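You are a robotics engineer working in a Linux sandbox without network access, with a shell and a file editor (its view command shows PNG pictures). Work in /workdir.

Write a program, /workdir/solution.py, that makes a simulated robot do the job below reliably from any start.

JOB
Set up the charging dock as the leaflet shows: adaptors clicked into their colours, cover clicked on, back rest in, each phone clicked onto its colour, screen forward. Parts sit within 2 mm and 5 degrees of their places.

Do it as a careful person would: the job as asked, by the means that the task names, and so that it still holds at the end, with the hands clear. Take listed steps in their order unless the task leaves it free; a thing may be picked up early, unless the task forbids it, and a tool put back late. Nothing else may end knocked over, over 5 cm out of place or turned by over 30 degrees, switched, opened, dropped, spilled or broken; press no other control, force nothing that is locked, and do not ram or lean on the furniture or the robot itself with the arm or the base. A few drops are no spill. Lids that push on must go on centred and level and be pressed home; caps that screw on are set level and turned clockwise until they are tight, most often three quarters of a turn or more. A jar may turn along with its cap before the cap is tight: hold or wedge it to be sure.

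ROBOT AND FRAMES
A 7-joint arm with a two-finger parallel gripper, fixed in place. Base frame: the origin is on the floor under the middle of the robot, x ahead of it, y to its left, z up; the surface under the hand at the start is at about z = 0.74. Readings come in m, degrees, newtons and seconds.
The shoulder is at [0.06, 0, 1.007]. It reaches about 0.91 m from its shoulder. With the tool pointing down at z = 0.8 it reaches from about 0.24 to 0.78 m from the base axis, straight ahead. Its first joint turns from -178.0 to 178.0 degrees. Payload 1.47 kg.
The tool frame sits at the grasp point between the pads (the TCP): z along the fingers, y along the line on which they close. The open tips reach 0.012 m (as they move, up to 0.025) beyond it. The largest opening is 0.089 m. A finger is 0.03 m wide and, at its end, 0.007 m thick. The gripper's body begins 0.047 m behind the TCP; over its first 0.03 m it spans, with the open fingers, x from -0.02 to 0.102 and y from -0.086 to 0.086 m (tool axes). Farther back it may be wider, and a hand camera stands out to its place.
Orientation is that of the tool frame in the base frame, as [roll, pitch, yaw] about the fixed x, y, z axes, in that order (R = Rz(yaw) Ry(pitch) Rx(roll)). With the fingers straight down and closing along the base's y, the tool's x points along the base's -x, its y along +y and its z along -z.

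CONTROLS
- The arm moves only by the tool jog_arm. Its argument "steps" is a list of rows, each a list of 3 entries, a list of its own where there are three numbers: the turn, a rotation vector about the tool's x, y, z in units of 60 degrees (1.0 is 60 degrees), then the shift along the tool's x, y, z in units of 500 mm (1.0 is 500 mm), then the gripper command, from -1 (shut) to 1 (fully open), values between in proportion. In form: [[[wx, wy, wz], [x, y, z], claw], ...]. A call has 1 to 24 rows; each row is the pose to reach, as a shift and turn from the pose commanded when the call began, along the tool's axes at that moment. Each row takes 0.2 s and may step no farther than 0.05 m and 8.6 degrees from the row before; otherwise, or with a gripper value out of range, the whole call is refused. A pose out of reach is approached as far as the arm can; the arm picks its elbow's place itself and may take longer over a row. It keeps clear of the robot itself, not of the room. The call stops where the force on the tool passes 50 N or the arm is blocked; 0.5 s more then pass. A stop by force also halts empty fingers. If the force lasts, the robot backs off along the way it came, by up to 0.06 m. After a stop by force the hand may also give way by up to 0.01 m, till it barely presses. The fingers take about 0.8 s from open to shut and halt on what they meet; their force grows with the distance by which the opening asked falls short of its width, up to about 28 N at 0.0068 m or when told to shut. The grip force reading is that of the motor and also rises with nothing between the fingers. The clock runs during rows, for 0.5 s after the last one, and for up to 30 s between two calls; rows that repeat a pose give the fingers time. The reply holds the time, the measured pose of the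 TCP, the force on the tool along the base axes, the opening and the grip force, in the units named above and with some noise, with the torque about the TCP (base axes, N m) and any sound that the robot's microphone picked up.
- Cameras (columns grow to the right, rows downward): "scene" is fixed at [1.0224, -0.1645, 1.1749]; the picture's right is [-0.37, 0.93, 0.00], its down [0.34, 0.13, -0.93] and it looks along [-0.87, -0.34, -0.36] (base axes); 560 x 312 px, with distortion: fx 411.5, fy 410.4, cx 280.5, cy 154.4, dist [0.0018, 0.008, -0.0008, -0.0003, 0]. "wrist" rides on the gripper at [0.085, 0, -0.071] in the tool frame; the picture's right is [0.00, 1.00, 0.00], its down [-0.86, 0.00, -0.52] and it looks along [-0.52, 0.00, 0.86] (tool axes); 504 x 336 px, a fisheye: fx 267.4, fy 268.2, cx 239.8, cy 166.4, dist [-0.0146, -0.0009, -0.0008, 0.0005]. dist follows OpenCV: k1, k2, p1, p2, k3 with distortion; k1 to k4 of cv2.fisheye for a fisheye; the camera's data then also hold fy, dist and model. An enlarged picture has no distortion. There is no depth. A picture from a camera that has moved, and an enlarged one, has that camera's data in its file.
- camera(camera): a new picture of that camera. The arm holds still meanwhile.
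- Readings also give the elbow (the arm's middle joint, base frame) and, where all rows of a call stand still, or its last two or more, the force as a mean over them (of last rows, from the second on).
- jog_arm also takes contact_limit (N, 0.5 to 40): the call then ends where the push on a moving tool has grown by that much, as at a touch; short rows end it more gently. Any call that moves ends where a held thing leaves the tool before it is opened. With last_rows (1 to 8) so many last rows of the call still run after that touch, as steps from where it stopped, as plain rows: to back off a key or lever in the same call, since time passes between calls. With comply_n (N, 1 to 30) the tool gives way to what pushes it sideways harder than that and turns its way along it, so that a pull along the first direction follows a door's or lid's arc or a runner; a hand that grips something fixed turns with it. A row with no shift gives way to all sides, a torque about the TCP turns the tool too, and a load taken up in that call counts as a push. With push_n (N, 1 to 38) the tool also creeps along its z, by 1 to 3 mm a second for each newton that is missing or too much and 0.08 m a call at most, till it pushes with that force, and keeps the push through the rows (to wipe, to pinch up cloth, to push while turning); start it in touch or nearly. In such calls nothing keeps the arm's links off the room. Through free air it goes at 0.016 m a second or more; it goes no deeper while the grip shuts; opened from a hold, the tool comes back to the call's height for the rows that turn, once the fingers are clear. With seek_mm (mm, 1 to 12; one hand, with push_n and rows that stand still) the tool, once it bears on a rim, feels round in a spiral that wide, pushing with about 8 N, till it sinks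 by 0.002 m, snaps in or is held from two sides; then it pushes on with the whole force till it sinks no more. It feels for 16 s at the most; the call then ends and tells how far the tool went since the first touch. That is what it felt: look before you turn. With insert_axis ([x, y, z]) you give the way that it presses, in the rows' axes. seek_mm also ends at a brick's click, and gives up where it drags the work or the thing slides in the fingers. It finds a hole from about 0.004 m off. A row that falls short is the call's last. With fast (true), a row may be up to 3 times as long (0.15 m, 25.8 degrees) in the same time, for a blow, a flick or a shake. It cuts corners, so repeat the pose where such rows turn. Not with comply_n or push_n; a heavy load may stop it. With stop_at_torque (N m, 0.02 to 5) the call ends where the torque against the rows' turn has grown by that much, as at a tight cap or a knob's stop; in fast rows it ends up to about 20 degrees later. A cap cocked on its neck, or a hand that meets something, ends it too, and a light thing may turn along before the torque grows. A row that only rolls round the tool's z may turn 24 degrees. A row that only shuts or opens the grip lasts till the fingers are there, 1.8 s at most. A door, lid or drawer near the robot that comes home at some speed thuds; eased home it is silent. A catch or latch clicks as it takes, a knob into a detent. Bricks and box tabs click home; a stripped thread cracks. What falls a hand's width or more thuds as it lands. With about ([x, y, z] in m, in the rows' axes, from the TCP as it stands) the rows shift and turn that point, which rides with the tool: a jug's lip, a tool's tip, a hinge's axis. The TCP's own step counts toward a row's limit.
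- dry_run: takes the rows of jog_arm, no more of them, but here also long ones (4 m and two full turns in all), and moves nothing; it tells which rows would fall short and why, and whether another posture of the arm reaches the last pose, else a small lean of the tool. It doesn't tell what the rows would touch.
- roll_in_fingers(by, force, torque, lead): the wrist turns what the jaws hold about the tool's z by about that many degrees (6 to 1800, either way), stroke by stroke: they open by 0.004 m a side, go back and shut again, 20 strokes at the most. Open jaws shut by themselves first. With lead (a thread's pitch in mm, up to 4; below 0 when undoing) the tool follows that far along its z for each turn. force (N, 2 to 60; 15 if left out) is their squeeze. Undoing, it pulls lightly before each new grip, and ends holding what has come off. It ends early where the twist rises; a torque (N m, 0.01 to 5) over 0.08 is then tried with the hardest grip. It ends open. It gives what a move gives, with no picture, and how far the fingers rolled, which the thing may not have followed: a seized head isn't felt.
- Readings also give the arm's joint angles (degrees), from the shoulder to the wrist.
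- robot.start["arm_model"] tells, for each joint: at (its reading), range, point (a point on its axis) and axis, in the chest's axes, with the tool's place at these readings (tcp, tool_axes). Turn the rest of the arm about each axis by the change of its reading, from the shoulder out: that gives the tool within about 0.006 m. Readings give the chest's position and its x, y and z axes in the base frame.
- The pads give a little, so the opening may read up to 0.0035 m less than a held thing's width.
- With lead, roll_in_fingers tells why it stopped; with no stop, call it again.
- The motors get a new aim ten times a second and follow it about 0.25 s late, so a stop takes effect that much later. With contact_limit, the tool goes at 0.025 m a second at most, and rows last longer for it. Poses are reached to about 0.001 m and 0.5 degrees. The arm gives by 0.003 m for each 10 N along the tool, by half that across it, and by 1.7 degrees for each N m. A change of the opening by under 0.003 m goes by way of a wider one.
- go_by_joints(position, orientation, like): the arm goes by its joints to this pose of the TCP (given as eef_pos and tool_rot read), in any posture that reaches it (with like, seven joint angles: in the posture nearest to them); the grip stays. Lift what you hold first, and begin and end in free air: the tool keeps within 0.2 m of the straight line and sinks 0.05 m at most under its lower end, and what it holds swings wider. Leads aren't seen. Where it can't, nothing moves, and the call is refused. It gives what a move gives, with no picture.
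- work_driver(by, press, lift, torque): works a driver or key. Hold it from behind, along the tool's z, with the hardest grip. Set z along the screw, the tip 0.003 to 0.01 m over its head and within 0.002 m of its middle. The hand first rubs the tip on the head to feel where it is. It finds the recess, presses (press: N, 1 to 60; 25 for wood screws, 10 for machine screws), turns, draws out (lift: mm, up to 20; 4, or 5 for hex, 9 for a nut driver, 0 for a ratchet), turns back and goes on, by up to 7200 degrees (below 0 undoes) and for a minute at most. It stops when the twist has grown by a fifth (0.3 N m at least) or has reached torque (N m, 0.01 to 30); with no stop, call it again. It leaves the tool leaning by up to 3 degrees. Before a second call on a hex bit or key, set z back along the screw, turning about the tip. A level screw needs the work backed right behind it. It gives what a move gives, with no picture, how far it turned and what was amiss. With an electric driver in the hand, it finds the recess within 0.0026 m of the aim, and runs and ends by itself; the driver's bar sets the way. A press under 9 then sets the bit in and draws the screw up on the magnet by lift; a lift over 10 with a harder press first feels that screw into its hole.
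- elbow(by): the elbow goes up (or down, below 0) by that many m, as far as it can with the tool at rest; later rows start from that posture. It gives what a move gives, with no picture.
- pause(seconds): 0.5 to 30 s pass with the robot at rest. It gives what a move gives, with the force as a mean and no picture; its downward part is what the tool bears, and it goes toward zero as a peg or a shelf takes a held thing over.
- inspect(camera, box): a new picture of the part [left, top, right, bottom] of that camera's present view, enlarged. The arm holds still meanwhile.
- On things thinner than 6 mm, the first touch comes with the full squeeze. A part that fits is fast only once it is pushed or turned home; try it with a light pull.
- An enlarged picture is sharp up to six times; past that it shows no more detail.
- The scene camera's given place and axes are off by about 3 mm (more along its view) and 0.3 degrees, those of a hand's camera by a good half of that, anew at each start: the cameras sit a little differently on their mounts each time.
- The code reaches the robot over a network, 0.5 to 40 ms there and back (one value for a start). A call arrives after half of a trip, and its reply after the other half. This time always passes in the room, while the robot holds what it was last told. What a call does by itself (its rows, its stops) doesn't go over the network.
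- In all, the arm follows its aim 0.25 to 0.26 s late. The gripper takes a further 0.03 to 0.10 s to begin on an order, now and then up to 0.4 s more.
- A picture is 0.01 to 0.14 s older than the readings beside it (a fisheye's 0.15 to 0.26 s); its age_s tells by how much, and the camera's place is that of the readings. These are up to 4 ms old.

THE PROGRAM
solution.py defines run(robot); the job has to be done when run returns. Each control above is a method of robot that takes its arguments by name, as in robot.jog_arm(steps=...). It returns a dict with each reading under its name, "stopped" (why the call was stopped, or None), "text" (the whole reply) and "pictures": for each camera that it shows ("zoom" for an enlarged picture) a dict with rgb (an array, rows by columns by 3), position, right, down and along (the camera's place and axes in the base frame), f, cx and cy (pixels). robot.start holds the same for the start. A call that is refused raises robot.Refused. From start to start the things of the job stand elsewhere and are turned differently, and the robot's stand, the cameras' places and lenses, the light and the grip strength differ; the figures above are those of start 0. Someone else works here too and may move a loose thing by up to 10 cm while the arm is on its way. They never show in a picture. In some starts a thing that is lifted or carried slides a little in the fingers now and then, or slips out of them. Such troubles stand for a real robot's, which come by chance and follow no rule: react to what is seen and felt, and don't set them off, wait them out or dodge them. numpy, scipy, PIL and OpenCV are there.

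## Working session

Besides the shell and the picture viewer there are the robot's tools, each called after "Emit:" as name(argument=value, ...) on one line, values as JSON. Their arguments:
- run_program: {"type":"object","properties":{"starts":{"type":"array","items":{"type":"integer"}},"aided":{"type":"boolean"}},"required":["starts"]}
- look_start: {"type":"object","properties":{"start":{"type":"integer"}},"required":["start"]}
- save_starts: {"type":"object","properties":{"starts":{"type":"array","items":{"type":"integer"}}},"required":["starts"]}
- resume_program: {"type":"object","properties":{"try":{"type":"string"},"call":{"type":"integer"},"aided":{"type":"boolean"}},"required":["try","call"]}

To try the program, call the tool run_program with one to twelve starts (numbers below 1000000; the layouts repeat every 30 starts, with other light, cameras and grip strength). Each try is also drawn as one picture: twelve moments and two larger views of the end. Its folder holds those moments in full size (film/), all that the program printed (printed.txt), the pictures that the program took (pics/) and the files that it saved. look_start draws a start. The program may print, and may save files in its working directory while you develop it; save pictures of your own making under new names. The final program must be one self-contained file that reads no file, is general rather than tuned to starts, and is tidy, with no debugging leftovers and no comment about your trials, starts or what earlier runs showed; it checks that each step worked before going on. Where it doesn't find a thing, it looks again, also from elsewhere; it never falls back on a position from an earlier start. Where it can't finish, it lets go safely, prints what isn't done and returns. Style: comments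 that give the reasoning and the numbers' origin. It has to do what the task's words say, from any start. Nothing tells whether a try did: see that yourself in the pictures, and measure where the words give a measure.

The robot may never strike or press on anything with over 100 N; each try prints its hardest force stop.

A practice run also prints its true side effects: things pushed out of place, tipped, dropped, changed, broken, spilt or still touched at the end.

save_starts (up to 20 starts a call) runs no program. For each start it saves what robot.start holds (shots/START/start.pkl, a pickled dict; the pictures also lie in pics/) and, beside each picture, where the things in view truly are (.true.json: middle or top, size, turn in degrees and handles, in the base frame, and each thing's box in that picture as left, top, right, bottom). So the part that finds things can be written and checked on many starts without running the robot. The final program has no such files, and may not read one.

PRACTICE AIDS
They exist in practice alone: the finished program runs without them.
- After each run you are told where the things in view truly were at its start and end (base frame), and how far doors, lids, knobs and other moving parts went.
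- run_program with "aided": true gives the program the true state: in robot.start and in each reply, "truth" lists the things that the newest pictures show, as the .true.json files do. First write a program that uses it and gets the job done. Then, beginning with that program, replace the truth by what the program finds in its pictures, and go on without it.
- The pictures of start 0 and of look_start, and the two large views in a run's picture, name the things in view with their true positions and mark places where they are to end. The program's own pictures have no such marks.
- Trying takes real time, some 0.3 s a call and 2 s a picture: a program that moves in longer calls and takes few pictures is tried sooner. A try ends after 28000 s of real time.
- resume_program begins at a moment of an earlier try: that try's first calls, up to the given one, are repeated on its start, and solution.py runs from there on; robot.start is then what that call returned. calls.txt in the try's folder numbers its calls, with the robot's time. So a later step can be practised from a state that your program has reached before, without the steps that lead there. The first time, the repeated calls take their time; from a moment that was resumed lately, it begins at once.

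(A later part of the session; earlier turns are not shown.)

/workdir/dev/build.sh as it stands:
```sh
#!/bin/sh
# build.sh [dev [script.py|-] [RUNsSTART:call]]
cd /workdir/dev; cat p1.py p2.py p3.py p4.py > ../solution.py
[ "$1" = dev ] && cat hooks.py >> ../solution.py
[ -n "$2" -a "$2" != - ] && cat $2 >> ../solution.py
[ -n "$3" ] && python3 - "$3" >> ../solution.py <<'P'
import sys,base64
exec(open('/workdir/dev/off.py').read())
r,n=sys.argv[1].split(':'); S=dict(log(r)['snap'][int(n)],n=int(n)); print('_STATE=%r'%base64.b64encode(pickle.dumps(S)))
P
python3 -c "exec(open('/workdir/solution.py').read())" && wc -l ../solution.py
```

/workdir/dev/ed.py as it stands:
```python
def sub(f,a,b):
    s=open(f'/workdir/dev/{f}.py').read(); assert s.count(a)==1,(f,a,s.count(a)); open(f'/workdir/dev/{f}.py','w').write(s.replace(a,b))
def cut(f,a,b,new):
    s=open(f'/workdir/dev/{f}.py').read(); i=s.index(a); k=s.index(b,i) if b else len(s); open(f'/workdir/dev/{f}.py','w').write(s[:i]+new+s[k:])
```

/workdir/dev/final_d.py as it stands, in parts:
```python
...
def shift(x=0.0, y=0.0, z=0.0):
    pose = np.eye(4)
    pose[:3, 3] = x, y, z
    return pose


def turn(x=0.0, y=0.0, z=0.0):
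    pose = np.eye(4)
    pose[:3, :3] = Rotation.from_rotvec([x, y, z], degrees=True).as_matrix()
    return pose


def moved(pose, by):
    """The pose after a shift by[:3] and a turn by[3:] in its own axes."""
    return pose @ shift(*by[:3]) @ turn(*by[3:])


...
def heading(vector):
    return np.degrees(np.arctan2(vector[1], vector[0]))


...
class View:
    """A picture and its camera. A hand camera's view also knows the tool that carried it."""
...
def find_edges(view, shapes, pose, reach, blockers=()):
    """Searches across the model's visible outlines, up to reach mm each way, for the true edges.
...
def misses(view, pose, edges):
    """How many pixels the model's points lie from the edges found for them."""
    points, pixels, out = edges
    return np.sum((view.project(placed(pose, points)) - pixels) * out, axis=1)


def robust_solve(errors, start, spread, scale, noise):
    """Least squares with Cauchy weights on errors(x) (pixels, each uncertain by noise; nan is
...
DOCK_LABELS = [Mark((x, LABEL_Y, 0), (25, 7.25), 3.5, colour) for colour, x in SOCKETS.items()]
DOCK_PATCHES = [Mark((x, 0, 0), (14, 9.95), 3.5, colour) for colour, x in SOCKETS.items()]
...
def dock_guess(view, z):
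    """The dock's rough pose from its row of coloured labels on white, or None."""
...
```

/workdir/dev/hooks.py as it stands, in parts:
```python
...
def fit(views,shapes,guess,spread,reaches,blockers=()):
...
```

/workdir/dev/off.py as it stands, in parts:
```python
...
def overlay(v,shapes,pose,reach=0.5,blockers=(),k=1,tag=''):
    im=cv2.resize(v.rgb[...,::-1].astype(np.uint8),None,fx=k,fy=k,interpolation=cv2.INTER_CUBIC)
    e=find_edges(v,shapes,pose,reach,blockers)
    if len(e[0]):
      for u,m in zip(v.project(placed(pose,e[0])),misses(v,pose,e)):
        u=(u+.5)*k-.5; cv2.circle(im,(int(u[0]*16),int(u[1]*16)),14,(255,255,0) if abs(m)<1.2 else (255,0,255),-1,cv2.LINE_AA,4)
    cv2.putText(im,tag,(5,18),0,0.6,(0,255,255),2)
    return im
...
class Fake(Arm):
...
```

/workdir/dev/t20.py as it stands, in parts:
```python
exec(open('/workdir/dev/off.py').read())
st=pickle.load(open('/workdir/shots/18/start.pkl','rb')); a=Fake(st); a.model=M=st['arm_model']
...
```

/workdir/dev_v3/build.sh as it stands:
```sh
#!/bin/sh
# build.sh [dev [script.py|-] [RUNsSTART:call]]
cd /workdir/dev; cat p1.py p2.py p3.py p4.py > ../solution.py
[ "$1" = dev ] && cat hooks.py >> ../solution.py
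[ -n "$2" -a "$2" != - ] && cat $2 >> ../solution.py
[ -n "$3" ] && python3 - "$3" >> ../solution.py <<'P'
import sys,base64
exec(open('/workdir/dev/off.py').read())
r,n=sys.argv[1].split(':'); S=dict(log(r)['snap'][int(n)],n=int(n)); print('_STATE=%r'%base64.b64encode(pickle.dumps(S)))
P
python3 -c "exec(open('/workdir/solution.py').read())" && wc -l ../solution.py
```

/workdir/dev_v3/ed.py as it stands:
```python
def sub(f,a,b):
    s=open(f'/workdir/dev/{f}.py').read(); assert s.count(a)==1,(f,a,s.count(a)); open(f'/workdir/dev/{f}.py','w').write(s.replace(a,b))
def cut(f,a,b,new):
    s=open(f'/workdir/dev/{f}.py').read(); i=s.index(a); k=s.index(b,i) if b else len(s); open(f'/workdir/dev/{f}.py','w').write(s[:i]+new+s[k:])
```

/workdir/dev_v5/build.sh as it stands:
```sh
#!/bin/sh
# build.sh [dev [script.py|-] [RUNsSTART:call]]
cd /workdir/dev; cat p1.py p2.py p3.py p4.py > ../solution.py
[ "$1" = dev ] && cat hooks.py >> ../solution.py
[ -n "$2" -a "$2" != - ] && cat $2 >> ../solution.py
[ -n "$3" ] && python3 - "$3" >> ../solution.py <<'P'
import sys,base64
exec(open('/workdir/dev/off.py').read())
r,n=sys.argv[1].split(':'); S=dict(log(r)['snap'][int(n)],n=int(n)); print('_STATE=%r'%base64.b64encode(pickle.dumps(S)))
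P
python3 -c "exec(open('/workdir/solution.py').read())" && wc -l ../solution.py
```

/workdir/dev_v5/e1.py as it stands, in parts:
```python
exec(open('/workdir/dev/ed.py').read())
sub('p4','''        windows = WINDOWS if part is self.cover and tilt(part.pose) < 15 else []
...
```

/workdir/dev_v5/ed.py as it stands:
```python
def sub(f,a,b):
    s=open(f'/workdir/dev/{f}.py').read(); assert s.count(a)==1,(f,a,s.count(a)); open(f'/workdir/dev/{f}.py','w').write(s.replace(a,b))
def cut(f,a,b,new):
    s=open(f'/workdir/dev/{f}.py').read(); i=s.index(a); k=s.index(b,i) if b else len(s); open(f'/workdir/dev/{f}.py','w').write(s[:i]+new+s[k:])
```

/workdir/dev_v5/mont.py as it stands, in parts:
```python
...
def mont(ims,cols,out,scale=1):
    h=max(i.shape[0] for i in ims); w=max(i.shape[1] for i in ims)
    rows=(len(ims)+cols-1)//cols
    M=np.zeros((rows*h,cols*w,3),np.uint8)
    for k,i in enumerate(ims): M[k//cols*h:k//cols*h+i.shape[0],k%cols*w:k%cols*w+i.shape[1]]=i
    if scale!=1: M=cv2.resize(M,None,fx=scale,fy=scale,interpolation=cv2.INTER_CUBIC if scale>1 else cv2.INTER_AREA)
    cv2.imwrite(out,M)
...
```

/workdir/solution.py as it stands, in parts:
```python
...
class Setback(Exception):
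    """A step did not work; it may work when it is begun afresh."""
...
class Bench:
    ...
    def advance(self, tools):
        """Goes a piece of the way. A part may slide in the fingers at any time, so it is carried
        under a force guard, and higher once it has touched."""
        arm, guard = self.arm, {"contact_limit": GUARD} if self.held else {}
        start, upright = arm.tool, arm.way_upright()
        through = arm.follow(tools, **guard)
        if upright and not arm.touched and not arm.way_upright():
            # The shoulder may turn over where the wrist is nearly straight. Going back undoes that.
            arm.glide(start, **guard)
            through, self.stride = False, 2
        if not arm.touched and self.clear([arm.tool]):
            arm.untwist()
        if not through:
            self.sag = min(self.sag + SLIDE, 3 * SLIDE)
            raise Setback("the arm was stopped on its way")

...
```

```bash
cd /workdir; cut -c1-190 runs/080*/log.txt | grep -v "nudge" | tail -62
```

```text
    [175] untwist [-53.0, 11.7, -25.7, 100.6, 26.9, 67.0, -88.5] -> [-71.0, 10.7, -5.9, 100.9, 22.7, 65.5, -85.6]
  [178] measure_dock dock share 1.00 d [0.9, 0.7, 0.0, -0.0, -0.0, 0.1] TRUE-ERR [-0.2, 0.3, 0.2, -0.0, -0.0, 0.0] tilt 0
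[200] LOCATED dark cover views [183, 188, 194, 200] [114.3, -291.7, -25.2, -0.0, 0.0, -158.7] shares [1.0, 1.0, 1.0, 0.53] TRUE-ERR [0.3, -0.4, -0.0, -0.0, 0.0, 0.3] tilt 0 7s
[200] PICK dark cover [114.3, -291.7, -25.2, -0.0, 0.0, -158.7] tips [-54.0, 0.0, 4.0] w 40.0 56.0 polar [281.0, -87.0, 772.0, -108.0, -0.0, 30.0]
    [207] untwist [-81.1, -3.6, -22.3, 153.1, 29.5, 52.5, -147.2] -> [-95.5, -3.4, -7.7, 153.1, 30.5, 52.9, -148.0]
  [209] measure dark cover share 1.00 d [0.2, 0.1, 0.4, -0.5, 0.2, 0.0] TRUE-ERR [0.5, -0.4, 0.4, -0.5, 0.2, 0.4] tilt 0
    [215] creep True [0.2, -0.2, 0.2] [-0.2, 0.1, -0.2]
[216] PLACE dark cover w 40.0
    [217] jog 3 J [-95.0, -4.0, -9.0, 154.0, 31.0, 52.0, -149.0] polar [279.0, -87.0, 798.0, -109.0, -1.0, 30.0] want [281.0, -87.0, 797.0, -109.0, -1.0, 30.0] F [0.1, -0.2, -0.4]
  [219] hold dark cover 0.16 of 4 [100, 88, 71, 22] best [0.0, -0.2, -0.1, 0.0, 0.0, -0.0] used [0.0, 0.0, 0.0, -0.0, -0.0, 0.0] TRUE-ERR [0.5, -0.6, -0.2, -0.7, 0.3, 0.4] tilt 0
    [220] jog 11 J [-98.0, -21.0, -8.0, 147.0, 22.0, 73.0, -136.0] polar [279.0, -87.0, 918.0, -109.0, -1.0, 30.0] want [280.0, -87.0, 918.0, -109.0, -1.0, 30.0] F [1.0, -0.1, -0.9]
    [221] jog 12 J [-96.0, -23.0, 13.0, 156.0, 48.0, 30.0, -74.0] polar [399.0, -80.0, 918.0, -32.0, -1.0, 30.0] want [399.0, -80.0, 918.0, -32.0, -0.0, 30.0] F [-0.4, 0.2, 0.2]
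    [222] jog 12 J [-162.0, -32.0, 93.0, 131.0, 16.0, 28.0, 40.0] polar [517.0, -73.0, 919.0, 44.0, -1.0, 30.0] want [518.0, -73.0, 918.0, 44.0, -0.0, 30.0] F [0.2, -0.4, -0.7]
    [223] jog 10 J [-91.0, -23.0, 7.0, 156.0, 45.0, 28.0, -72.0] polar [400.0, -79.0, 917.0, -32.0, -0.0, 30.0] want [399.0, -80.0, 918.0, -32.0, -1.0, 30.0] F [-0.8, 0.1, -0.9]
attempt 1 the arm was stopped on its way
[224] PLACE dark cover w 40.0
    [225] jog 1 J [-90.0, -23.0, 7.0, 156.0, 45.0, 28.0, -73.0] polar [399.0, -79.0, 917.0, -32.0, -1.0, 31.0] want [398.0, -79.0, 917.0, -32.0, -1.0, 31.0] F [0.1, -0.0, -0.9]
  [227] hold dark cover 0.16 of 4 [100, 100, 71, 14] best [-0.1, -0.3, -0.3, 0.0, 0.1, -0.0] used [0.0, 0.0, 0.0, -0.0, -0.0, 0.0] TRUE-ERR [0.1, 0.0, 0.7, -0.5, -0.4, 0.2] tilt 0
    [228] jog 2 J [-92.0, -20.0, 14.0, 156.0, 44.0, 19.0, -57.0] polar [419.0, -78.0, 913.0, -19.0, -0.0, 30.0] want [418.0, -78.0, 914.0, -19.0, -0.0, 30.0] F [0.0, -0.1, -1.4]
    [229] jog 2 J [-99.0, -16.0, 26.0, 154.0, 35.0, 12.0, -34.0] polar [439.0, -77.0, 911.0, -6.0, -1.0, 30.0] want [438.0, -77.0, 911.0, -6.0, -0.0, 30.0] F [0.4, 0.0, -1.8]
    [230] untwist [-99.1, -16.3, 26.2, 154.2, 35.4, 12.3, -34.0] -> [-78.4, -15.2, 2.8, 155.8, 15.3, 9.7, -19.2]
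    [231] jog 2 J [-96.0, -12.0, 22.0, 152.0, -1.0, 8.0, 9.0] polar [459.0, -76.0, 908.0, 6.0, -0.0, 30.0] want [458.0, -76.0, 909.0, 6.0, -0.0, 30.0] F [0.0, -0.2, -0.4]
    [232] untwist [-96.5, -11.5, 21.7, 152.4, -1.4, 8.3, 9.3] -> [-80.8, -10.7, 3.8, 152.1, -15.3, 8.8, 19.6]
    [233] jog 2 J [-92.0, -7.0, 17.0, 146.0, -34.0, 14.0, 50.0] polar [478.0, -75.0, 905.0, 19.0, -0.0, 30.0] want [478.0, -75.0, 906.0, 19.0, -0.0, 30.0] F [-0.2, -0.1, -0.7]
    [234] jog 2 J [-92.0, -1.0, 22.0, 138.0, -44.0, 24.0, 72.0] polar [498.0, -74.0, 904.0, 32.0, -0.0, 30.0] want [498.0, -74.0, 903.0, 32.0, -0.0, 30.0] F [0.0, 0.3, -2.0]
    [235] untwist [-92.4, -1.4, 21.5, 137.9, -43.6, 24.1, 71.6] -> [-92.4, -1.4, 21.4, 138.0, -43.6, 24.0, 71.6]
    [236] jog 2 J [-89.0, 5.0, 23.0, 130.0, -47.0, 35.0, 87.0] polar [517.0, -72.0, 901.0, 44.0, -0.0, 30.0] want [518.0, -72.0, 900.0, 44.0, -0.0, 30.0] F [0.7, 0.7, -0.9]
    [237] untwist [-89.1, 4.9, 23.0, 129.5, -46.9, 35.1, 86.9] -> [-77.4, 4.6, 11.1, 129.7, -45.6, 34.3, 86.0]
    [238] jog 2 J [-74.0, 11.0, 12.0, 120.0, -45.0, 44.0, 97.0] polar [538.0, -71.0, 898.0, 57.0, -0.0, 30.0] want [538.0, -71.0, 898.0, 57.0, -0.0, 30.0] F [-0.8, -0.1, -0.3]
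    [239] jog 2 J [-70.0, 18.0, 11.0, 110.0, -43.0, 54.0, 106.0] polar [558.0, -70.0, 894.0, 69.0, -0.0, 31.0] want [557.0, -70.0, 895.0, 70.0, -0.0, 30.0] F [0.7, 0.1, -1.3]
    [240] jog 2 J [-66.0, 27.0, 10.0, 97.0, -39.0, 65.0, 114.0] polar [578.0, -69.0, 892.0, 83.0, -0.0, 30.0] want [577.0, -69.0, 892.0, 82.0, -0.0, 30.0] F [-0.8, -0.6, -0.6]
    [241] jog 2 J [-63.0, 35.0, 8.0, 84.0, -35.0, 74.0, 120.0] polar [596.0, -68.0, 890.0, 95.0, -0.0, 30.0] want [597.0, -68.0, 889.0, 95.0, -0.0, 30.0] F [-0.2, -1.1, -1.1]
    [242] jog 2 J [-60.0, 46.0, 6.0, 66.0, -31.0, 85.0, 126.0] polar [617.0, -66.0, 886.0, 108.0, 0.0, 30.0] want [617.0, -66.0, 886.0, 108.0, -0.0, 30.0] F [0.0, -0.7, -1.3]
    [243] jog 1 J [-59.0, 52.0, 5.0, 55.0, -28.0, 92.0, 128.0] polar [627.0, -66.0, 884.0, 114.0, 0.0, 30.0] want [627.0, -66.0, 885.0, 114.0, -0.0, 30.0] F [0.4, -0.2, -1.1]
    [244] jog 2 J [-60.0, 53.0, 7.0, 56.0, -30.0, 90.0, 130.0] polar [627.0, -66.0, 863.0, 114.0, 0.0, 30.0] want [627.0, -66.0, 862.0, 114.0, -0.0, 30.0] F [0.9, 0.0, -1.4]
    [245] jog 2 J [-60.0, 54.0, 7.0, 58.0, -30.0, 87.0, 131.0] polar [626.0, -66.0, 841.0, 114.0, 0.0, 30.0] want [627.0, -66.0, 840.0, 114.0, -0.0, 30.0] F [-1.0, -0.1, -0.1]
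  [247] hold dark cover 0.16 of 4 [99, 99, 77, 25] best [-0.2, -0.3, -0.4, 0.0, 0.2, -0.0] used [0.0, 0.0, 0.0, -0.0, -0.0, 0.0] TRUE-ERR [0.1, -0.2, 1.1, 0.0, 0.1, 0.0] tilt 1
  [248] measure_dock dock share 1.00 d [0.2, 0.0, -0.0, 0.0, 0.0, 0.0] TRUE-ERR [-0.1, 0.3, 0.2, 0.0, 0.0, 0.0] tilt 0
    [249] jog 4 J [-60.0, 48.0, 7.0, 68.0, -30.0, 84.0, 134.0] polar [603.0, -65.0, 843.0, 115.0, 0.0, 30.0] want [603.0, -65.0, 843.0, 115.0, -0.0, 30.0] F [-0.3, -0.2, -1.1]
    [250] jog 1 J [-60.0, 48.0, 7.0, 68.0, -29.0, 84.0, 134.0] polar [603.0, -65.0, 843.0, 115.0, -0.0, 30.0] want [603.0, -65.0, 843.0, 115.0, -0.0, 30.0] F [0.8, -0.7, -1.4]
    [251] jog 1 J [-60.0, 48.0, 7.0, 68.0, -30.0, 84.0, 134.0] polar [603.0, -65.0, 840.0, 115.0, -0.0, 30.0] want [603.0, -65.0, 841.0, 115.0, -0.0, 30.0] F [0.3, -0.1, -1.6]
    [252] jog 1 J [-60.0, 49.0, 7.0, 68.0, -30.0, 84.0, 134.0] polar [603.0, -65.0, 838.0, 115.0, -0.0, 30.0] want [603.0, -65.0, 838.0, 115.0, -0.0, 30.0] F [0.2, 0.1, -0.4]
    [253] jog 1 J [-60.0, 49.0, 7.0, 68.0, -30.0, 83.0, 134.0] polar [604.0, -65.0, 836.0, 115.0, -0.0, 30.0] want [603.0, -65.0, 835.0, 115.0, -0.0, 30.0] F [-0.1, -0.6, -1.0]
    [254] jog 1 J [-60.0, 49.0, 7.0, 68.0, -30.0, 83.0, 134.0] polar [603.0, -65.0, 833.0, 115.0, -0.0, 30.0] want [603.0, -65.0, 833.0, 115.0, -0.0, 30.0] F [0.5, -0.5, -1.6]
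    [254] creep True [0.3, 0.4, 0.1] [-0.1, -0.0, -0.1]
    [255] jog 3 J [-60.0, 49.0, 7.0, 68.0, -30.0, 83.0, 134.0] polar [603.0, -65.0, 833.0, 115.0, -0.0, 30.0] want [603.0, -65.0, 833.0, 115.0, -0.0, 30.0] F [0.1, 0.0, -1.0]
    [256] heard: snap stopped in row 16: the force on the tool changed by as much as was asked; the commanded pose now lies on the r
    [256] jog 16 J [-60.0, 51.0, 6.0, 69.0, -29.0, 81.0, 135.0] polar [603.0, -65.0, 804.0, 115.0, -1.0, 30.0] want [603.0, -65.0, 803.0, 115.0, -0.0, 30.0] F [0.1, -2.3, -0.9] joints allow 
    [257] jog 3 J [-60.0, 51.0, 6.0, 69.0, -29.0, 81.0, 135.0] polar [603.0, -65.0, 804.0, 115.0, -1.0, 30.0] want [603.0, -65.0, 802.0, 115.0, -1.0, 30.0] F [-1.7, -1.5, 2.3]
    [258] jog 3 J [-60.0, 52.0, 6.0, 69.0, -29.0, 81.0, 135.0] polar [603.0, -65.0, 804.0, 115.0, -1.0, 30.0] want [603.0, -65.0, 802.0, 115.0, -1.0, 30.0] F [-2.8, 1.1, 7.6]
    [259] jog 3 J [-60.0, 51.0, 6.0, 69.0, -29.0, 81.0, 135.0] polar [603.0, -65.0, 804.0, 115.0, -1.0, 30.0] want [603.0, -65.0, 806.0, 115.0, -1.0, 30.0] F [-1.4, -0.4, 4.4]
calls 261 real 140
```

```bash
cd /workdir; python3 - <<'E'
exec(open('dev/ed.py').read())
sub('p4','raise Setback("the arm was stopped on its way")','raise Setback("the arm did not get through")')
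E
sh dev/build.sh; cp solution.py dev/final_e.py
```

```text
1596 ../solution.py
```

Emit:
run_program(starts=[426,427,428,431,433,434,438,439,440,445,446,449])

```text
start 426: the program ran to its end; ended at 462 s after 371 calls; force stops 0; side effects: none; picture: runs/081_start426/film.png
truly, at the start (base frame, m): white back rest middle [0.746, 0.15, 0.784], turned -90.0 degrees; red adaptor middle [0.698, 0.365, 0.766], turned -90.0 degrees; green adaptor middle [0.578, 0.365, 0.766], turned -90.0 degrees; blue adaptor middle [0.638, 0.365, 0.766], turned -90.0 degrees; dark dock cover middle [0.462, 0.109, 0.752], turned -124.0 degrees; red cased phone middle [0.716, -0.119, 0.812], turned -90.0 degrees; green cased phone middle [0.56, -0.045, 0.812], turned -90.0 degrees; blue cased phone middle [0.638, -0.082, 0.812], turned -90.0 degrees; white charging dock middle [0.648, 0.15, 0.76], turned -90.0 degrees; grey work board middle [0.638, 0.15, 0.755], turned -90.0 degrees
truly, at the end (base frame, m): white back rest middle [0.656, 0.15, 0.81], turned -90.0 degrees; dark dock cover middle [0.646, 0.15, 0.779], turned -90.0 degrees; red cased phone middle [0.648, 0.228, 0.847], turned -90.0 degrees; green cased phone middle [0.648, 0.15, 0.847], turned -91.0 degrees; blue cased phone middle [0.648, 0.072, 0.847], turned -90.0 degrees; white charging dock middle [0.648, 0.15, 0.76], turned -90.0 degrees; grey work board middle [0.638, 0.15, 0.755], turned -90.0 degrees; dock leaflet middle [0.917, 0.115, 0.873], turned -88.0 degrees

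start 427: the program ran to its end; ended at 698 s after 565 calls; force stops 0; side effects: none; picture: runs/081_start427/film.png
truly, at the start (base frame, m): white back rest middle [0.25, -0.646, 0.784], turned 180.0 degrees; red adaptor middle [0.465, -0.598, 0.766], turned 180.0 degrees; green adaptor middle [0.465, -0.478, 0.766], turned 180.0 degrees; blue adaptor middle [0.465, -0.538, 0.766], turned 180.0 degrees; dark dock cover middle [0.176, -0.346, 0.752], turned 109.0 degrees; red cased phone middle [-0.019, -0.616, 0.812], turned 180.0 degrees; green cased phone middle [0.055, -0.46, 0.812], turned 180.0 degrees; blue cased phone middle [0.018, -0.538, 0.812], turned 180.0 degrees; white charging dock middle [0.25, -0.548, 0.76], turned 180.0 degrees; grey work board middle [0.25, -0.538, 0.755], turned 180.0 degrees
truly, at the end (base frame, m): white back rest middle [0.25, -0.556, 0.81], turned -180.0 degrees; dark dock cover middle [0.25, -0.546, 0.779], turned -180.0 degrees; red cased phone middle [0.328, -0.548, 0.847], turned -180.0 degrees; green cased phone middle [0.25, -0.548, 0.847], turned 180.0 degrees; blue cased phone middle [0.172, -0.548, 0.847], turned 180.0 degrees; white charging dock middle [0.25, -0.548, 0.76], turned 180.0 degrees; grey work board middle [0.25, -0.538, 0.755], turned 180.0 degrees; dock leaflet middle [0.266, -0.801, 0.873], turned -177.0 degrees
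dock, attempt 1: the views of the dock disagree
dock, attempt 2: the views of the dock disagree
dock, attempt 3: the views of the dock disagree
dock, attempt 4: the views of the dock disagree
dock, attempt 5: the views of the dock disagree
dock, attempt 6: the views of the dock disagree
dock, attempt 7: the views of the dock disagree
dock, attempt 8: the views of the dock disagree
blue phone, attempt 1: it was not held well

start 428: the program ran to its end; ended at 549 s after 436 calls; force stops 0; side effects: none; picture: runs/081_start428/film.png
truly, at the start (base frame, m): white back rest middle [0.2, -0.646, 0.784], turned 180.0 degrees; red adaptor middle [0.415, -0.598, 0.766], turned -180.0 degrees; green adaptor middle [0.415, -0.478, 0.766], turned 180.0 degrees; blue adaptor middle [0.415, -0.538, 0.766], turned -180.0 degrees; dark dock cover middle [0.002, -0.407, 0.755], turned -3.0 degrees; red cased phone middle [-0.069, -0.616, 0.812], turned -180.0 degrees; green cased phone middle [0.005, -0.46, 0.812], turned -180.0 degrees; blue cased phone middle [-0.032, -0.538, 0.812], turned -180.0 degrees; white charging dock middle [0.2, -0.548, 0.76], turned 180.0 degrees; grey work board middle [0.2, -0.538, 0.755], turned 180.0 degrees; dock leaflet middle [0.167, -0.803, 0.873], turned -178.0 degrees
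truly, at the end (base frame, m): white back rest middle [0.2, -0.556, 0.81], turned -180.0 degrees; dark dock cover middle [0.2, -0.546, 0.779], turned -180.0 degrees; red cased phone middle [0.278, -0.548, 0.847], turned -180.0 degrees; green cased phone middle [0.2, -0.548, 0.847], turned 180.0 degrees; blue cased phone middle [0.122, -0.548, 0.847], turned -180.0 degrees; white charging dock middle [0.2, -0.548, 0.76], turned -180.0 degrees; grey work board middle [0.2, -0.538, 0.755], turned 180.0 degrees; dock leaflet middle [0.167, -0.803, 0.873], turned -178.0 degrees
blue phone, attempt 1: it was not held well

start 431: the program ran to its end; ended at 467 s after 378 calls; force stops 0; side effects: none; picture: runs/081_start431/film.png
truly, at the start (base frame, m): white back rest middle [0.696, 0.3, 0.784], turned -90.0 degrees; red adaptor middle [0.648, 0.515, 0.766], turned -90.0 degrees; green adaptor middle [0.528, 0.515, 0.766], turned -90.0 degrees; blue adaptor middle [0.588, 0.515, 0.766], turned -90.0 degrees; dark dock cover middle [0.365, 0.375, 0.747], turned -105.0 degrees; red cased phone middle [0.666, 0.031, 0.812], turned -90.0 degrees; green cased phone middle [0.51, 0.105, 0.812], turned -90.0 degrees; blue cased phone middle [0.588, 0.068, 0.812], turned -90.0 degrees; white charging dock middle [0.598, 0.3, 0.76], turned -90.0 degrees; grey work board middle [0.588, 0.3, 0.755], turned -90.0 degrees
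truly, at the end (base frame, m): white back rest middle [0.606, 0.3, 0.81], turned -90.0 degrees; dark dock cover middle [0.596, 0.3, 0.779], turned -90.0 degrees; red cased phone middle [0.598, 0.378, 0.847], turned -90.0 degrees; green cased phone middle [0.598, 0.3, 0.847], turned -90.0 degrees; blue cased phone middle [0.598, 0.222, 0.847], turned -90.0 degrees; white charging dock middle [0.598, 0.3, 0.76], turned -90.0 degrees; grey work board middle [0.588, 0.3, 0.755], turned -90.0 degrees; dock leaflet middle [0.872, 0.199, 0.873], turned -91.0 degrees

start 433: the program ran to its end; ended at 448 s after 373 calls; force stops 0; side effects: none; picture: runs/081_start433/film.png
truly, at the start (base frame, m): white back rest middle [0.3, -0.646, 0.784], turned 180.0 degrees; red adaptor middle [0.515, -0.598, 0.766], turned -180.0 degrees; green adaptor middle [0.515, -0.478, 0.766], turned 180.0 degrees; blue adaptor middle [0.515, -0.538, 0.766], turned -180.0 degrees; dark dock cover middle [0.316, -0.406, 0.755], turned 7.0 degrees; red cased phone middle [0.031, -0.616, 0.812], turned -180.0 degrees; green cased phone middle [0.105, -0.46, 0.812], turned -180.0 degrees; blue cased phone middle [0.068, -0.538, 0.812], turned -180.0 degrees
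truly, at the end (base frame, m): white back rest middle [0.3, -0.556, 0.81], turned -180.0 degrees; dark dock cover middle [0.3, -0.546, 0.779], turned -180.0 degrees; red cased phone middle [0.378, -0.548, 0.847], turned -180.0 degrees; green cased phone middle [0.3, -0.548, 0.847], turned 180.0 degrees; blue cased phone middle [0.222, -0.548, 0.847], turned 180.0 degrees; white charging dock middle [0.3, -0.548, 0.76], turned -180.0 degrees; grey work board middle [0.3, -0.538, 0.755], turned 180.0 degrees; dock leaflet middle [0.355, -0.82, 0.873], turned -179.0 degrees

start 434: the program ran to its end; ended at 496 s after 406 calls; force stops 0; side effects: none; picture: runs/081_start434/film.png
truly, at the start (base frame, m): white back rest middle [0.696, 0.2, 0.784], turned -90.0 degrees; red adaptor middle [0.648, 0.415, 0.766], turned -90.0 degrees; green adaptor middle [0.528, 0.415, 0.766], turned -90.0 degrees; blue adaptor middle [0.588, 0.415, 0.766], turned -90.0 degrees; dark dock cover middle [0.496, 0.2, 0.755], turned -90.0 degrees; red cased phone middle [0.666, -0.069, 0.812], turned -90.0 degrees; green cased phone middle [0.51, 0.005, 0.812], turned -90.0 degrees; blue cased phone middle [0.588, -0.032, 0.812], turned -90.0 degrees
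truly, at the end (base frame, m): white back rest middle [0.606, 0.201, 0.81], turned -90.0 degrees; dark dock cover middle [0.596, 0.2, 0.779], turned -90.0 degrees; red cased phone middle [0.598, 0.278, 0.847], turned -90.0 degrees; green cased phone middle [0.598, 0.2, 0.847], turned -90.0 degrees; blue cased phone middle [0.598, 0.122, 0.847], turned -90.0 degrees; white charging dock middle [0.598, 0.2, 0.76], turned -90.0 degrees; grey work board middle [0.588, 0.2, 0.755], turned -90.0 degrees; dock leaflet middle [0.839, 0.198, 0.873], turned -90.0 degrees
dark cover, attempt 1: it is not where it was

start 438: the program ran to its end; ended at 486 s after 401 calls; force stops 0; side effects: none; picture: runs/081_start438/film.png
truly, at the start (base frame, m): white back rest middle [0.25, -0.646, 0.784], turned 180.0 degrees; red adaptor middle [0.465, -0.598, 0.766], turned -180.0 degrees; green adaptor middle [0.465, -0.478, 0.766], turned 180.0 degrees; blue adaptor middle [0.465, -0.538, 0.766], turned -180.0 degrees; dark dock cover middle [0.199, -0.315, 0.747], turned 23.0 degrees; red cased phone middle [-0.019, -0.616, 0.812], turned -180.0 degrees; green cased phone middle [0.055, -0.46, 0.812], turned -180.0 degrees; blue cased phone middle [0.018, -0.538, 0.812], turned -180.0 degrees; white charging dock middle [0.25, -0.548, 0.76], turned 180.0 degrees; grey work board middle [0.25, -0.538, 0.755], turned 180.0 degrees
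truly, at the end (base frame, m): white back rest middle [0.25, -0.556, 0.81], turned 180.0 degrees; dark dock cover middle [0.25, -0.546, 0.779], turned 180.0 degrees; red cased phone middle [0.328, -0.548, 0.847], turned 180.0 degrees; green cased phone middle [0.25, -0.548, 0.847], turned -180.0 degrees; blue cased phone middle [0.172, -0.548, 0.847], turned -180.0 degrees; white charging dock middle [0.25, -0.548, 0.76], turned -180.0 degrees; grey work board middle [0.25, -0.538, 0.755], turned -180.0 degrees; dock leaflet middle [0.262, -0.82, 0.873], turned 179.0 degrees
white back rest, attempt 1: it leant back

start 439: the program ran to its end; ended at 531 s after 421 calls; force stops 0; side effects: none; picture: runs/081_start439/film.png
truly, at the start (base frame, m): white back rest middle [0.746, 0.2, 0.784], turned -90.0 degrees; red adaptor middle [0.698, 0.415, 0.766], turned -90.0 degrees; green adaptor middle [0.578, 0.415, 0.766], turned -90.0 degrees; blue adaptor middle [0.638, 0.415, 0.766], turned -90.0 degrees; dark dock cover middle [0.457, 0.308, 0.753], turned -160.0 degrees; red cased phone middle [0.716, -0.069, 0.812], turned -90.0 degrees; green cased phone middle [0.56, 0.005, 0.812], turned -90.0 degrees; blue cased phone middle [0.638, -0.032, 0.812], turned -90.0 degrees
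truly, at the end (base frame, m): white back rest middle [0.656, 0.2, 0.81], turned -90.0 degrees; dark dock cover middle [0.646, 0.2, 0.779], turned -90.0 degrees; red cased phone middle [0.648, 0.278, 0.847], turned -90.0 degrees; green cased phone middle [0.648, 0.2, 0.847], turned -90.0 degrees; blue cased phone middle [0.648, 0.122, 0.847], turned -90.0 degrees; white charging dock middle [0.648, 0.2, 0.76], turned -90.0 degrees; grey work board middle [0.638, 0.2, 0.755], turned -90.0 degrees; dock leaflet middle [0.911, 0.278, 0.873], turned -86.0 degrees
dark cover, attempt 1: the arm did not get through

start 440: the program ran to its end; ended at 440 s after 363 calls; force stops 0; side effects: none; picture: runs/081_start440/film.png
truly, at the start (base frame, m): white back rest middle [0.696, 0.25, 0.784], turned -90.0 degrees; red adaptor middle [0.648, 0.465, 0.766], turned -90.0 degrees; green adaptor middle [0.528, 0.465, 0.766], turned -90.0 degrees; blue adaptor middle [0.588, 0.465, 0.766], turned -90.0 degrees; dark dock cover middle [0.431, 0.282, 0.753], turned -50.0 degrees; red cased phone middle [0.666, -0.019, 0.812], turned -90.0 degrees; green cased phone middle [0.51, 0.055, 0.812], turned -90.0 degrees; blue cased phone middle [0.588, 0.018, 0.812], turned -90.0 degrees
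truly, at the end (base frame, m): white back rest middle [0.606, 0.25, 0.81], turned -90.0 degrees; dark dock cover middle [0.596, 0.25, 0.779], turned -90.0 degrees; red cased phone middle [0.598, 0.328, 0.847], turned -90.0 degrees; green cased phone middle [0.598, 0.25, 0.847], turned -90.0 degrees; blue cased phone middle [0.598, 0.172, 0.847], turned -90.0 degrees; white charging dock middle [0.598, 0.25, 0.76], turned -90.0 degrees; grey work board middle [0.588, 0.25, 0.755], turned -90.0 degrees; dock leaflet middle [0.839, 0.224, 0.873], turned -89.0 degrees

start 445: the program ran to its end; ended at 514 s after 414 calls; force stops 0; side effects: none; picture: runs/081_start445/film.png
truly, at the start (base frame, m): white back rest middle [0.696, 0.2, 0.784], turned -90.0 degrees; red adaptor middle [0.648, 0.415, 0.766], turned -90.0 degrees; green adaptor middle [0.528, 0.415, 0.766], turned -90.0 degrees; blue adaptor middle [0.588, 0.415, 0.766], turned -90.0 degrees; dark dock cover middle [0.665, 0.48, 0.755], turned 172.0 degrees; red cased phone middle [0.666, -0.069, 0.812], turned -90.0 degrees; green cased phone middle [0.51, 0.005, 0.812], turned -90.0 degrees; blue cased phone middle [0.588, -0.032, 0.812], turned -90.0 degrees; white charging dock middle [0.598, 0.2, 0.76], turned -90.0 degrees; grey work board middle [0.588, 0.2, 0.755], turned -90.0 degrees
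truly, at the end (base frame, m): white back rest middle [0.606, 0.201, 0.81], turned -90.0 degrees; dark dock cover middle [0.596, 0.2, 0.779], turned -90.0 degrees; red cased phone middle [0.598, 0.278, 0.847], turned -90.0 degrees; green cased phone middle [0.598, 0.2, 0.847], turned -90.0 degrees; blue cased phone middle [0.598, 0.122, 0.847], turned -90.0 degrees; white charging dock middle [0.598, 0.2, 0.76], turned -90.0 degrees; grey work board middle [0.588, 0.2, 0.755], turned -90.0 degrees; dock leaflet middle [0.845, 0.203, 0.873], turned -91.0 degrees
green phone, attempt 1: it was not held well

start 446: the program ran to its end; ended at 471 s after 374 calls; force stops 0; side effects: none; picture: runs/081_start446/film.png
truly, at the start (base frame, m): white back rest middle [0.696, 0.3, 0.784], turned -90.0 degrees; red adaptor middle [0.648, 0.515, 0.766], turned -90.0 degrees; green adaptor middle [0.528, 0.515, 0.766], turned -90.0 degrees; blue adaptor middle [0.588, 0.515, 0.766], turned -90.0 degrees; dark dock cover middle [0.393, 0.251, 0.747], turned 80.0 degrees; red cased phone middle [0.666, 0.031, 0.812], turned -90.0 degrees; green cased phone middle [0.51, 0.105, 0.812], turned -90.0 degrees; blue cased phone middle [0.588, 0.068, 0.812], turned -90.0 degrees
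truly, at the end (base frame, m): white back rest middle [0.606, 0.3, 0.81], turned -90.0 degrees; dark dock cover middle [0.596, 0.3, 0.779], turned -90.0 degrees; red cased phone middle [0.598, 0.378, 0.847], turned -90.0 degrees; green cased phone middle [0.598, 0.3, 0.847], turned -90.0 degrees; blue cased phone middle [0.598, 0.222, 0.847], turned -90.0 degrees; white charging dock middle [0.598, 0.3, 0.76], turned -90.0 degrees; grey work board middle [0.588, 0.3, 0.755], turned -90.0 degrees; dock leaflet middle [0.858, 0.361, 0.873], turned -92.0 degrees

start 449: the program ran to its end; ended at 445 s after 367 calls; force stops 0; side effects: none; picture: runs/081_start449/film.png
truly, at the start (base frame, m): white back rest middle [0.696, 0.25, 0.784], turned -90.0 degrees; red adaptor middle [0.648, 0.465, 0.766], turned -90.0 degrees; green adaptor middle [0.528, 0.465, 0.766], turned -90.0 degrees; blue adaptor middle [0.588, 0.465, 0.766], turned -90.0 degrees; dark dock cover middle [0.417, 0.287, 0.753], turned -48.0 degrees; red cased phone middle [0.666, -0.019, 0.812], turned -90.0 degrees; green cased phone middle [0.51, 0.055, 0.812], turned -90.0 degrees; blue cased phone middle [0.588, 0.018, 0.812], turned -90.0 degrees
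truly, at the end (base frame, m): white back rest middle [0.606, 0.25, 0.81], turned -90.0 degrees; dark dock cover middle [0.596, 0.25, 0.779], turned -90.0 degrees; red cased phone middle [0.598, 0.328, 0.847], turned -90.0 degrees; green cased phone middle [0.598, 0.25, 0.847], turned -90.0 degrees; blue cased phone middle [0.598, 0.172, 0.847], turned -90.0 degrees; white charging dock middle [0.598, 0.25, 0.76], turned -90.0 degrees; grey work board middle [0.588, 0.25, 0.755], turned -90.0 degrees; dock leaflet middle [0.839, 0.277, 0.873], turned -89.0 degrees
```

```bash
cd /workdir; ls runs/081_start427/pics/*.png | sed 's/.*\///' | head -40 | tr '\n' ' '; cat dev/mont.py; head -45 runs/081_start427/calls.txt | tr '\n' ';'; cat runs/081_start427/pics/$(ls runs/081_start427/pics | grep zoom.json | sed -n 2p)
```

```text
000_scene.png 000_wrist.png 001_scene.png 007_wrist.png 008_zoom.png 011_zoom.png 016_zoom.png 022_zoom.png 023_scene.png 029_wrist.png 030_zoom.png 033_zoom.png 038_zoom.png 043_zoom.png 044_scene.png 050_wrist.png 051_zoom.png 054_zoom.png 059_zoom.png 064_zoom.png 065_scene.png 071_wrist.png 072_zoom.png 075_zoom.png 080_zoom.png 085_zoom.png 086_scene.png 092_wrist.png 093_zoom.png 096_zoom.png 101_zoom.png 106_zoom.png 107_scene.png 113_wrist.png 114_zoom.png 117_zoom.png 122_zoom.png 126_zoom.png 127_scene.png 133_wrist.png import sys, cv2, numpy as np
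def mont(ims,cols,out,scale=1):
    h=max(i.shape[0] for i in ims); w=max(i.shape[1] for i in ims)
    rows=(len(ims)+cols-1)//cols
    M=np.zeros((rows*h,cols*w,3),np.uint8)
    for k,i in enumerate(ims): M[k//cols*h:k//cols*h+i.shape[0],k%cols*w:k%cols*w+i.shape[1]]=i
    if scale!=1: M=cv2.resize(M,None,fx=scale,fy=scale,interpolation=cv2.INTER_CUBIC if scale>1 else cv2.INTER_AREA)
    cv2.imwrite(out,M)
if __name__=='__main__':
    a=sys.argv[1:]; rot='-r' in a; a=[x for x in a if x!='-r']
    ims=[cv2.imread(f) for f in a[3:]]
    if rot: ims=[i[::-1,::-1] for i in ims]
    mont(ims,int(a[1]),a[0],float(a[2]))
1 0.0 s camera;2 0.8 s jog_arm;3 4.2 s jog_arm;4 7.4 s jog_arm;5 8.5 s pause;6 8.5 s camera;7 8.6 s inspect;8 9.9 s jog_arm;9 11.0 s pause;10 11.0 s inspect;11 13.3 s jog_arm;12 15.5 s jog_arm;13 16.6 s pause;14 16.6 s inspect;15 20.0 s jog_arm;16 20.8 s go_by_joints;17 21.9 s go_by_joints;18 23.1 s pause;19 23.1 s inspect;20 23.5 s camera;21 24.5 s jog_arm;22 27.8 s jog_arm;23 30.9 s jog_arm;24 32.0 s pause;25 32.0 s camera;26 32.1 s inspect;27 33.6 s jog_arm;28 34.7 s pause;29 34.7 s inspect;30 37.2 s jog_arm;31 39.3 s jog_arm;32 40.4 s pause;33 40.4 s inspect;34 43.8 s jog_arm;35 44.9 s go_by_joints;36 46.0 s pause;37 46.0 s inspect;38 46.4 s camera;39 47.5 s jog_arm;40 50.8 s jog_arm;41 54.0 s jog_arm;42 55.1 s pause;43 55.1 s camera;44 55.2 s inspect;45 56.6 s jog_arm;{"position": [0.2507, -0.5314, 1.0256], "right": [0.0007, -1.0, 0.0011], "down": [-1.0, -0.0007, 0.001], "along": [-0.001, -0.0011, -1.0], "f": 443.9, "cx": 256.2, "cy": 252.7, "age_s": 0.195}
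```

```bash
cd /workdir; P=runs/081_start427/pics; python3 dev/mont.py dev/a.png 3 0.85 $P/011_zoom.png $P/016_zoom.png $P/022_zoom.png $P/033_zoom.png $P/038_zoom.png $P/043_zoom.png; for f in 011 016 022 033 038 043; do cat $P/${f}_zoom.json; echo; done; cat $P/000_wrist.json
```

```text
{"position": [0.2507, -0.5314, 1.0256], "right": [0.0007, -1.0, 0.0011], "down": [-1.0, -0.0007, 0.001], "along": [-0.001, -0.0011, -1.0], "f": 443.9, "cx": 256.2, "cy": 252.7, "age_s": 0.195}
{"position": [0.2501, -0.6615, 0.9908], "right": [-1.0, -0.0034, -0.0002], "down": [-0.003, 0.8555, 0.5177], "along": [-0.0015, 0.5177, -0.8555], "f": 465.7, "cx": 252.5, "cy": 256.4, "age_s": 0.2}
{"position": [0.1603, -0.5298, 1.0102], "right": [-0.0089, 1.0, -0.0007], "down": [0.9337, 0.0086, 0.3582], "along": [0.3582, 0.0025, -0.9337], "f": 464.9, "cx": 248.8, "cy": 285.1, "age_s": 0.199}
{"position": [0.2505, -0.5325, 1.0278], "right": [-0.0006, -1.0, -0.0065], "down": [-1.0, 0.0006, 0.0052], "along": [-0.0052, 0.0065, -1.0], "f": 448.2, "cx": 253.8, "cy": 255.2, "age_s": 0.173}
{"position": [0.25, -0.6615, 0.9897], "right": [-1.0, -0.0022, 0.0062], "down": [0.0014, 0.8529, 0.522], "along": [-0.0065, 0.522, -0.8529], "f": 462.8, "cx": 256.1, "cy": 257.6, "age_s": 0.185}
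{"position": [0.1596, -0.5284, 1.0093], "right": [-0.001, 1.0, -0.0036], "down": [0.9346, 0.0023, 0.3558], "along": [0.3558, -0.003, -0.9346], "f": 465.7, "cx": 251.3, "cy": 281.6, "age_s": 0.196}
{"position": [-0.0784, -0.3738, 1.1023], "right": [-0.0009, 1.0, -0.0003], "down": [0.8562, 0.001, 0.5166], "along": [0.5166, 0.0002, -0.8562], "f": 267.4, "cx": 239.8, "cy": 166.4, "fy": 268.2, "dist": [-0.0146, -0.0009, -0.0008, 0.0005], "model": "fisheye", "age_s": 0.186}
```

View /workdir/dev/a.png

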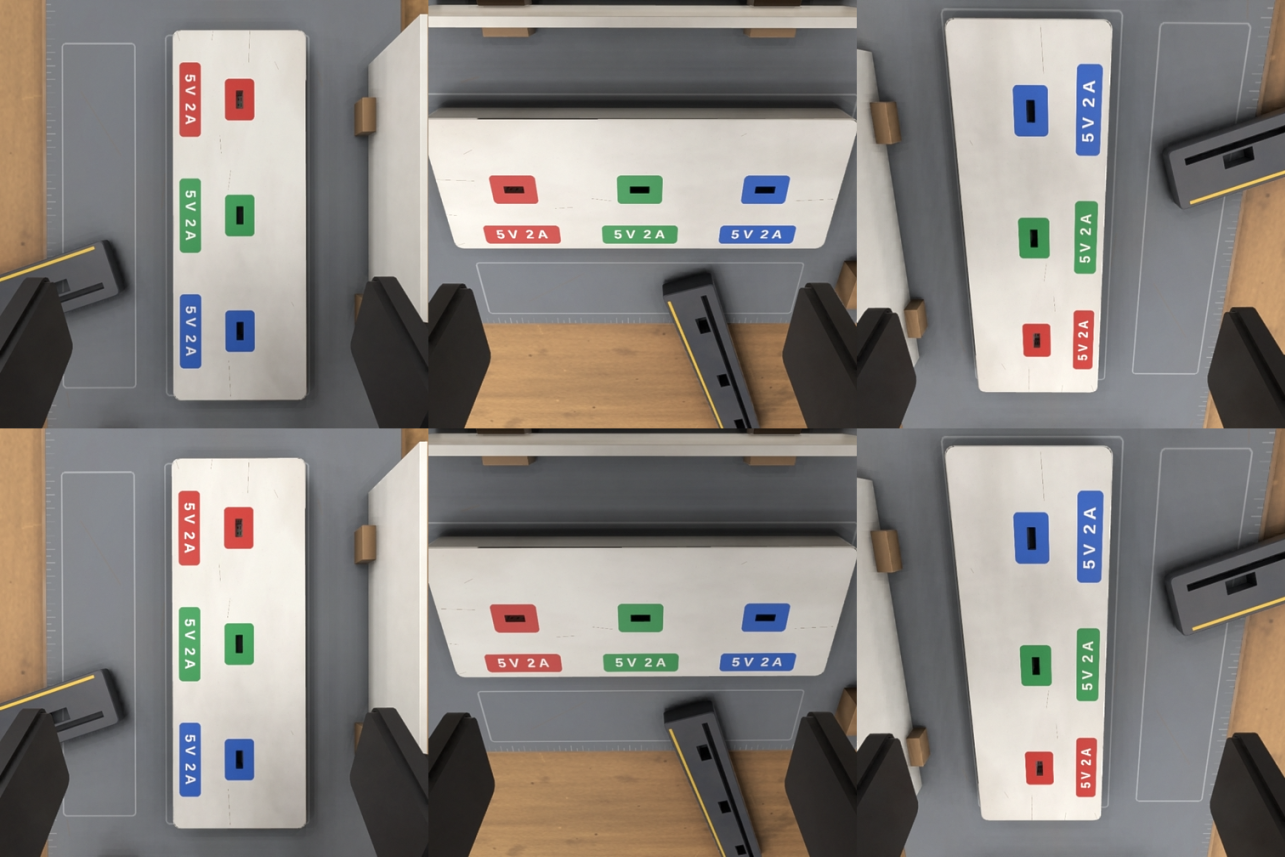

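```bash
cd /workdir; cat > dev/t21.py <<'E'
exec(open('/workdir/dev/off.py').read())
M0=shift(85,0,-71); M0[:3,:3]=Rotation.from_matrix(np.array([[0,1,0],[-0.8562,0,-0.5166],[-0.5166,0,0.8562]]).T).as_matrix()
st=pickle.load(open('/workdir/shots/7/start.pkl','rb')); M0=Fake(st).mount
def load(f):
    d=json.load(open(f[:-3]+'json')); d['rgb']=cv2.imread(f)[...,::-1]; v=View(d); v.tool=v.given@inv(M0); v.mount=M0; v.opening=89; return v
def zooms(r): return sorted(glob.glob(r+'/pics/*_zoom.png'))
def first(r,k=0):
    import re
    D=re.search
    z=zooms(r)[4*k:4*k+4]; vs=[load(f) for f in z]
    w=load(z[0].replace('_zoom','_wrist').replace(z[0][-12:-9]+'_','%03d_'%(int(z[0][-12:-9])-1)))
    g=dock_guess(w,772.)
    marks=DOCK_LABELS+DOCK_PATCHES
    pose,share=fit(vs[:1],marks,g,[4,4,5,.05,.05,2],(8,5,3,1.5,.7))
    return shift(*pose[:2,3],772)@turn(z=heading(pose[:,0])),vs[1:],marks
def cal(dock,views,marks,reaches=(6,4,2,1,.6),verbose=False):
    for v in views: v.mount=M0
    def errors(by):
        for view in views: view.mount=moved(M0,by[:6])
        return np.concatenate([misses(view,moved(dock,by[6:]),found) for view,found in zip(views,edges)])
    x=np.zeros(12)
    for reach in reaches:
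        edges=[find_edges(view,marks,moved(dock,x[6:]),reach) for view in views]
        x=robust_solve(errors,x,[3,3,3,.3,.3,.3,9,9,9,.02,.02,3],reach,1.3)
        on=np.mean(np.abs(errors(x))<1)
        if verbose: print(reach,x,round(on,2))
    return x,on
if __name__=='__main__':
    r='/workdir/runs/081_start427'
    d,vs,m=first(r); print(d[:3,3]); x,on=cal(d,vs,m,verbose=True)
    mont([overlay(v,m,moved(d,x[6:])) for v in vs],3,'/workdir/dev/a.png',0.9)
    cal(d,vs,m,(12,9,6,4,2,1,.6),True)
    d,vs,m=first(r,8); cal(d,vs,m,verbose=True)
E
python3 dev/t21.py
```

```text
[ 250.5  -546.35  772.  ]
6 [ 2.04  0.3  -0.73 -0.08  0.12  0.04  0.94  2.48 -0.1   0.    0.   -0.01] 0.95
4 [ 2.06  0.31 -0.56 -0.08  0.12  0.05  0.93  2.5  -0.09 -0.    0.   -0.02] 1.0
2 [ 2.06  0.31 -0.55 -0.08  0.12  0.05  0.92  2.5  -0.1  -0.    0.   -0.03] 1.0
1 [ 2.07  0.31 -0.55 -0.08  0.12  0.05  0.92  2.5  -0.1  -0.    0.   -0.02] 1.0
0.6 [ 2.07  0.32 -0.56 -0.08  0.12  0.05  0.92  2.5  -0.09  0.    0.   -0.02] 1.0
12 [ 1.72  0.33 -1.21 -0.09  0.19  0.03  0.97  2.44  0.08  0.    0.   -0.03] 0.94
9 [ 2.07  0.32 -0.56 -0.07  0.12  0.05  0.93  2.5  -0.1  -0.    0.   -0.03] 1.0
6 [ 2.06  0.31 -0.55 -0.08  0.12  0.05  0.92  2.5  -0.1  -0.    0.   -0.03] 1.0
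4 [ 2.06  0.31 -0.55 -0.08  0.12  0.05  0.92  2.5  -0.1  -0.    0.   -0.03] 1.0
2 [ 2.06  0.31 -0.55 -0.08  0.12  0.05  0.92  2.5  -0.1  -0.    0.   -0.03] 1.0
1 [ 2.07  0.31 -0.55 -0.08  0.12  0.05  0.92  2.5  -0.1  -0.    0.   -0.02] 1.0
0.6 [ 2.07  0.32 -0.56 -0.08  0.12  0.05  0.92  2.5  -0.09  0.    0.   -0.02] 1.0
6 [ 1.93  0.05 -0.27 -0.11  0.16 -0.02  0.45  2.69 -0.86  0.    0.    0.04] 0.95
4 [ 1.81  0.12 -0.04 -0.09  0.19  0.01  0.44  2.71 -0.85  0.    0.    0.01] 1.0
2 [ 1.82  0.12 -0.04 -0.09  0.19  0.01  0.44  2.71 -0.85  0.    0.    0.01] 1.0
1 [ 1.82  0.12 -0.04 -0.09  0.18  0.01  0.44  2.71 -0.85  0.    0.    0.01] 1.0
0.6 [ 1.83  0.13 -0.05 -0.09  0.18  0.01  0.44  2.71 -0.85  0.    0.    0.01] 1.0
```

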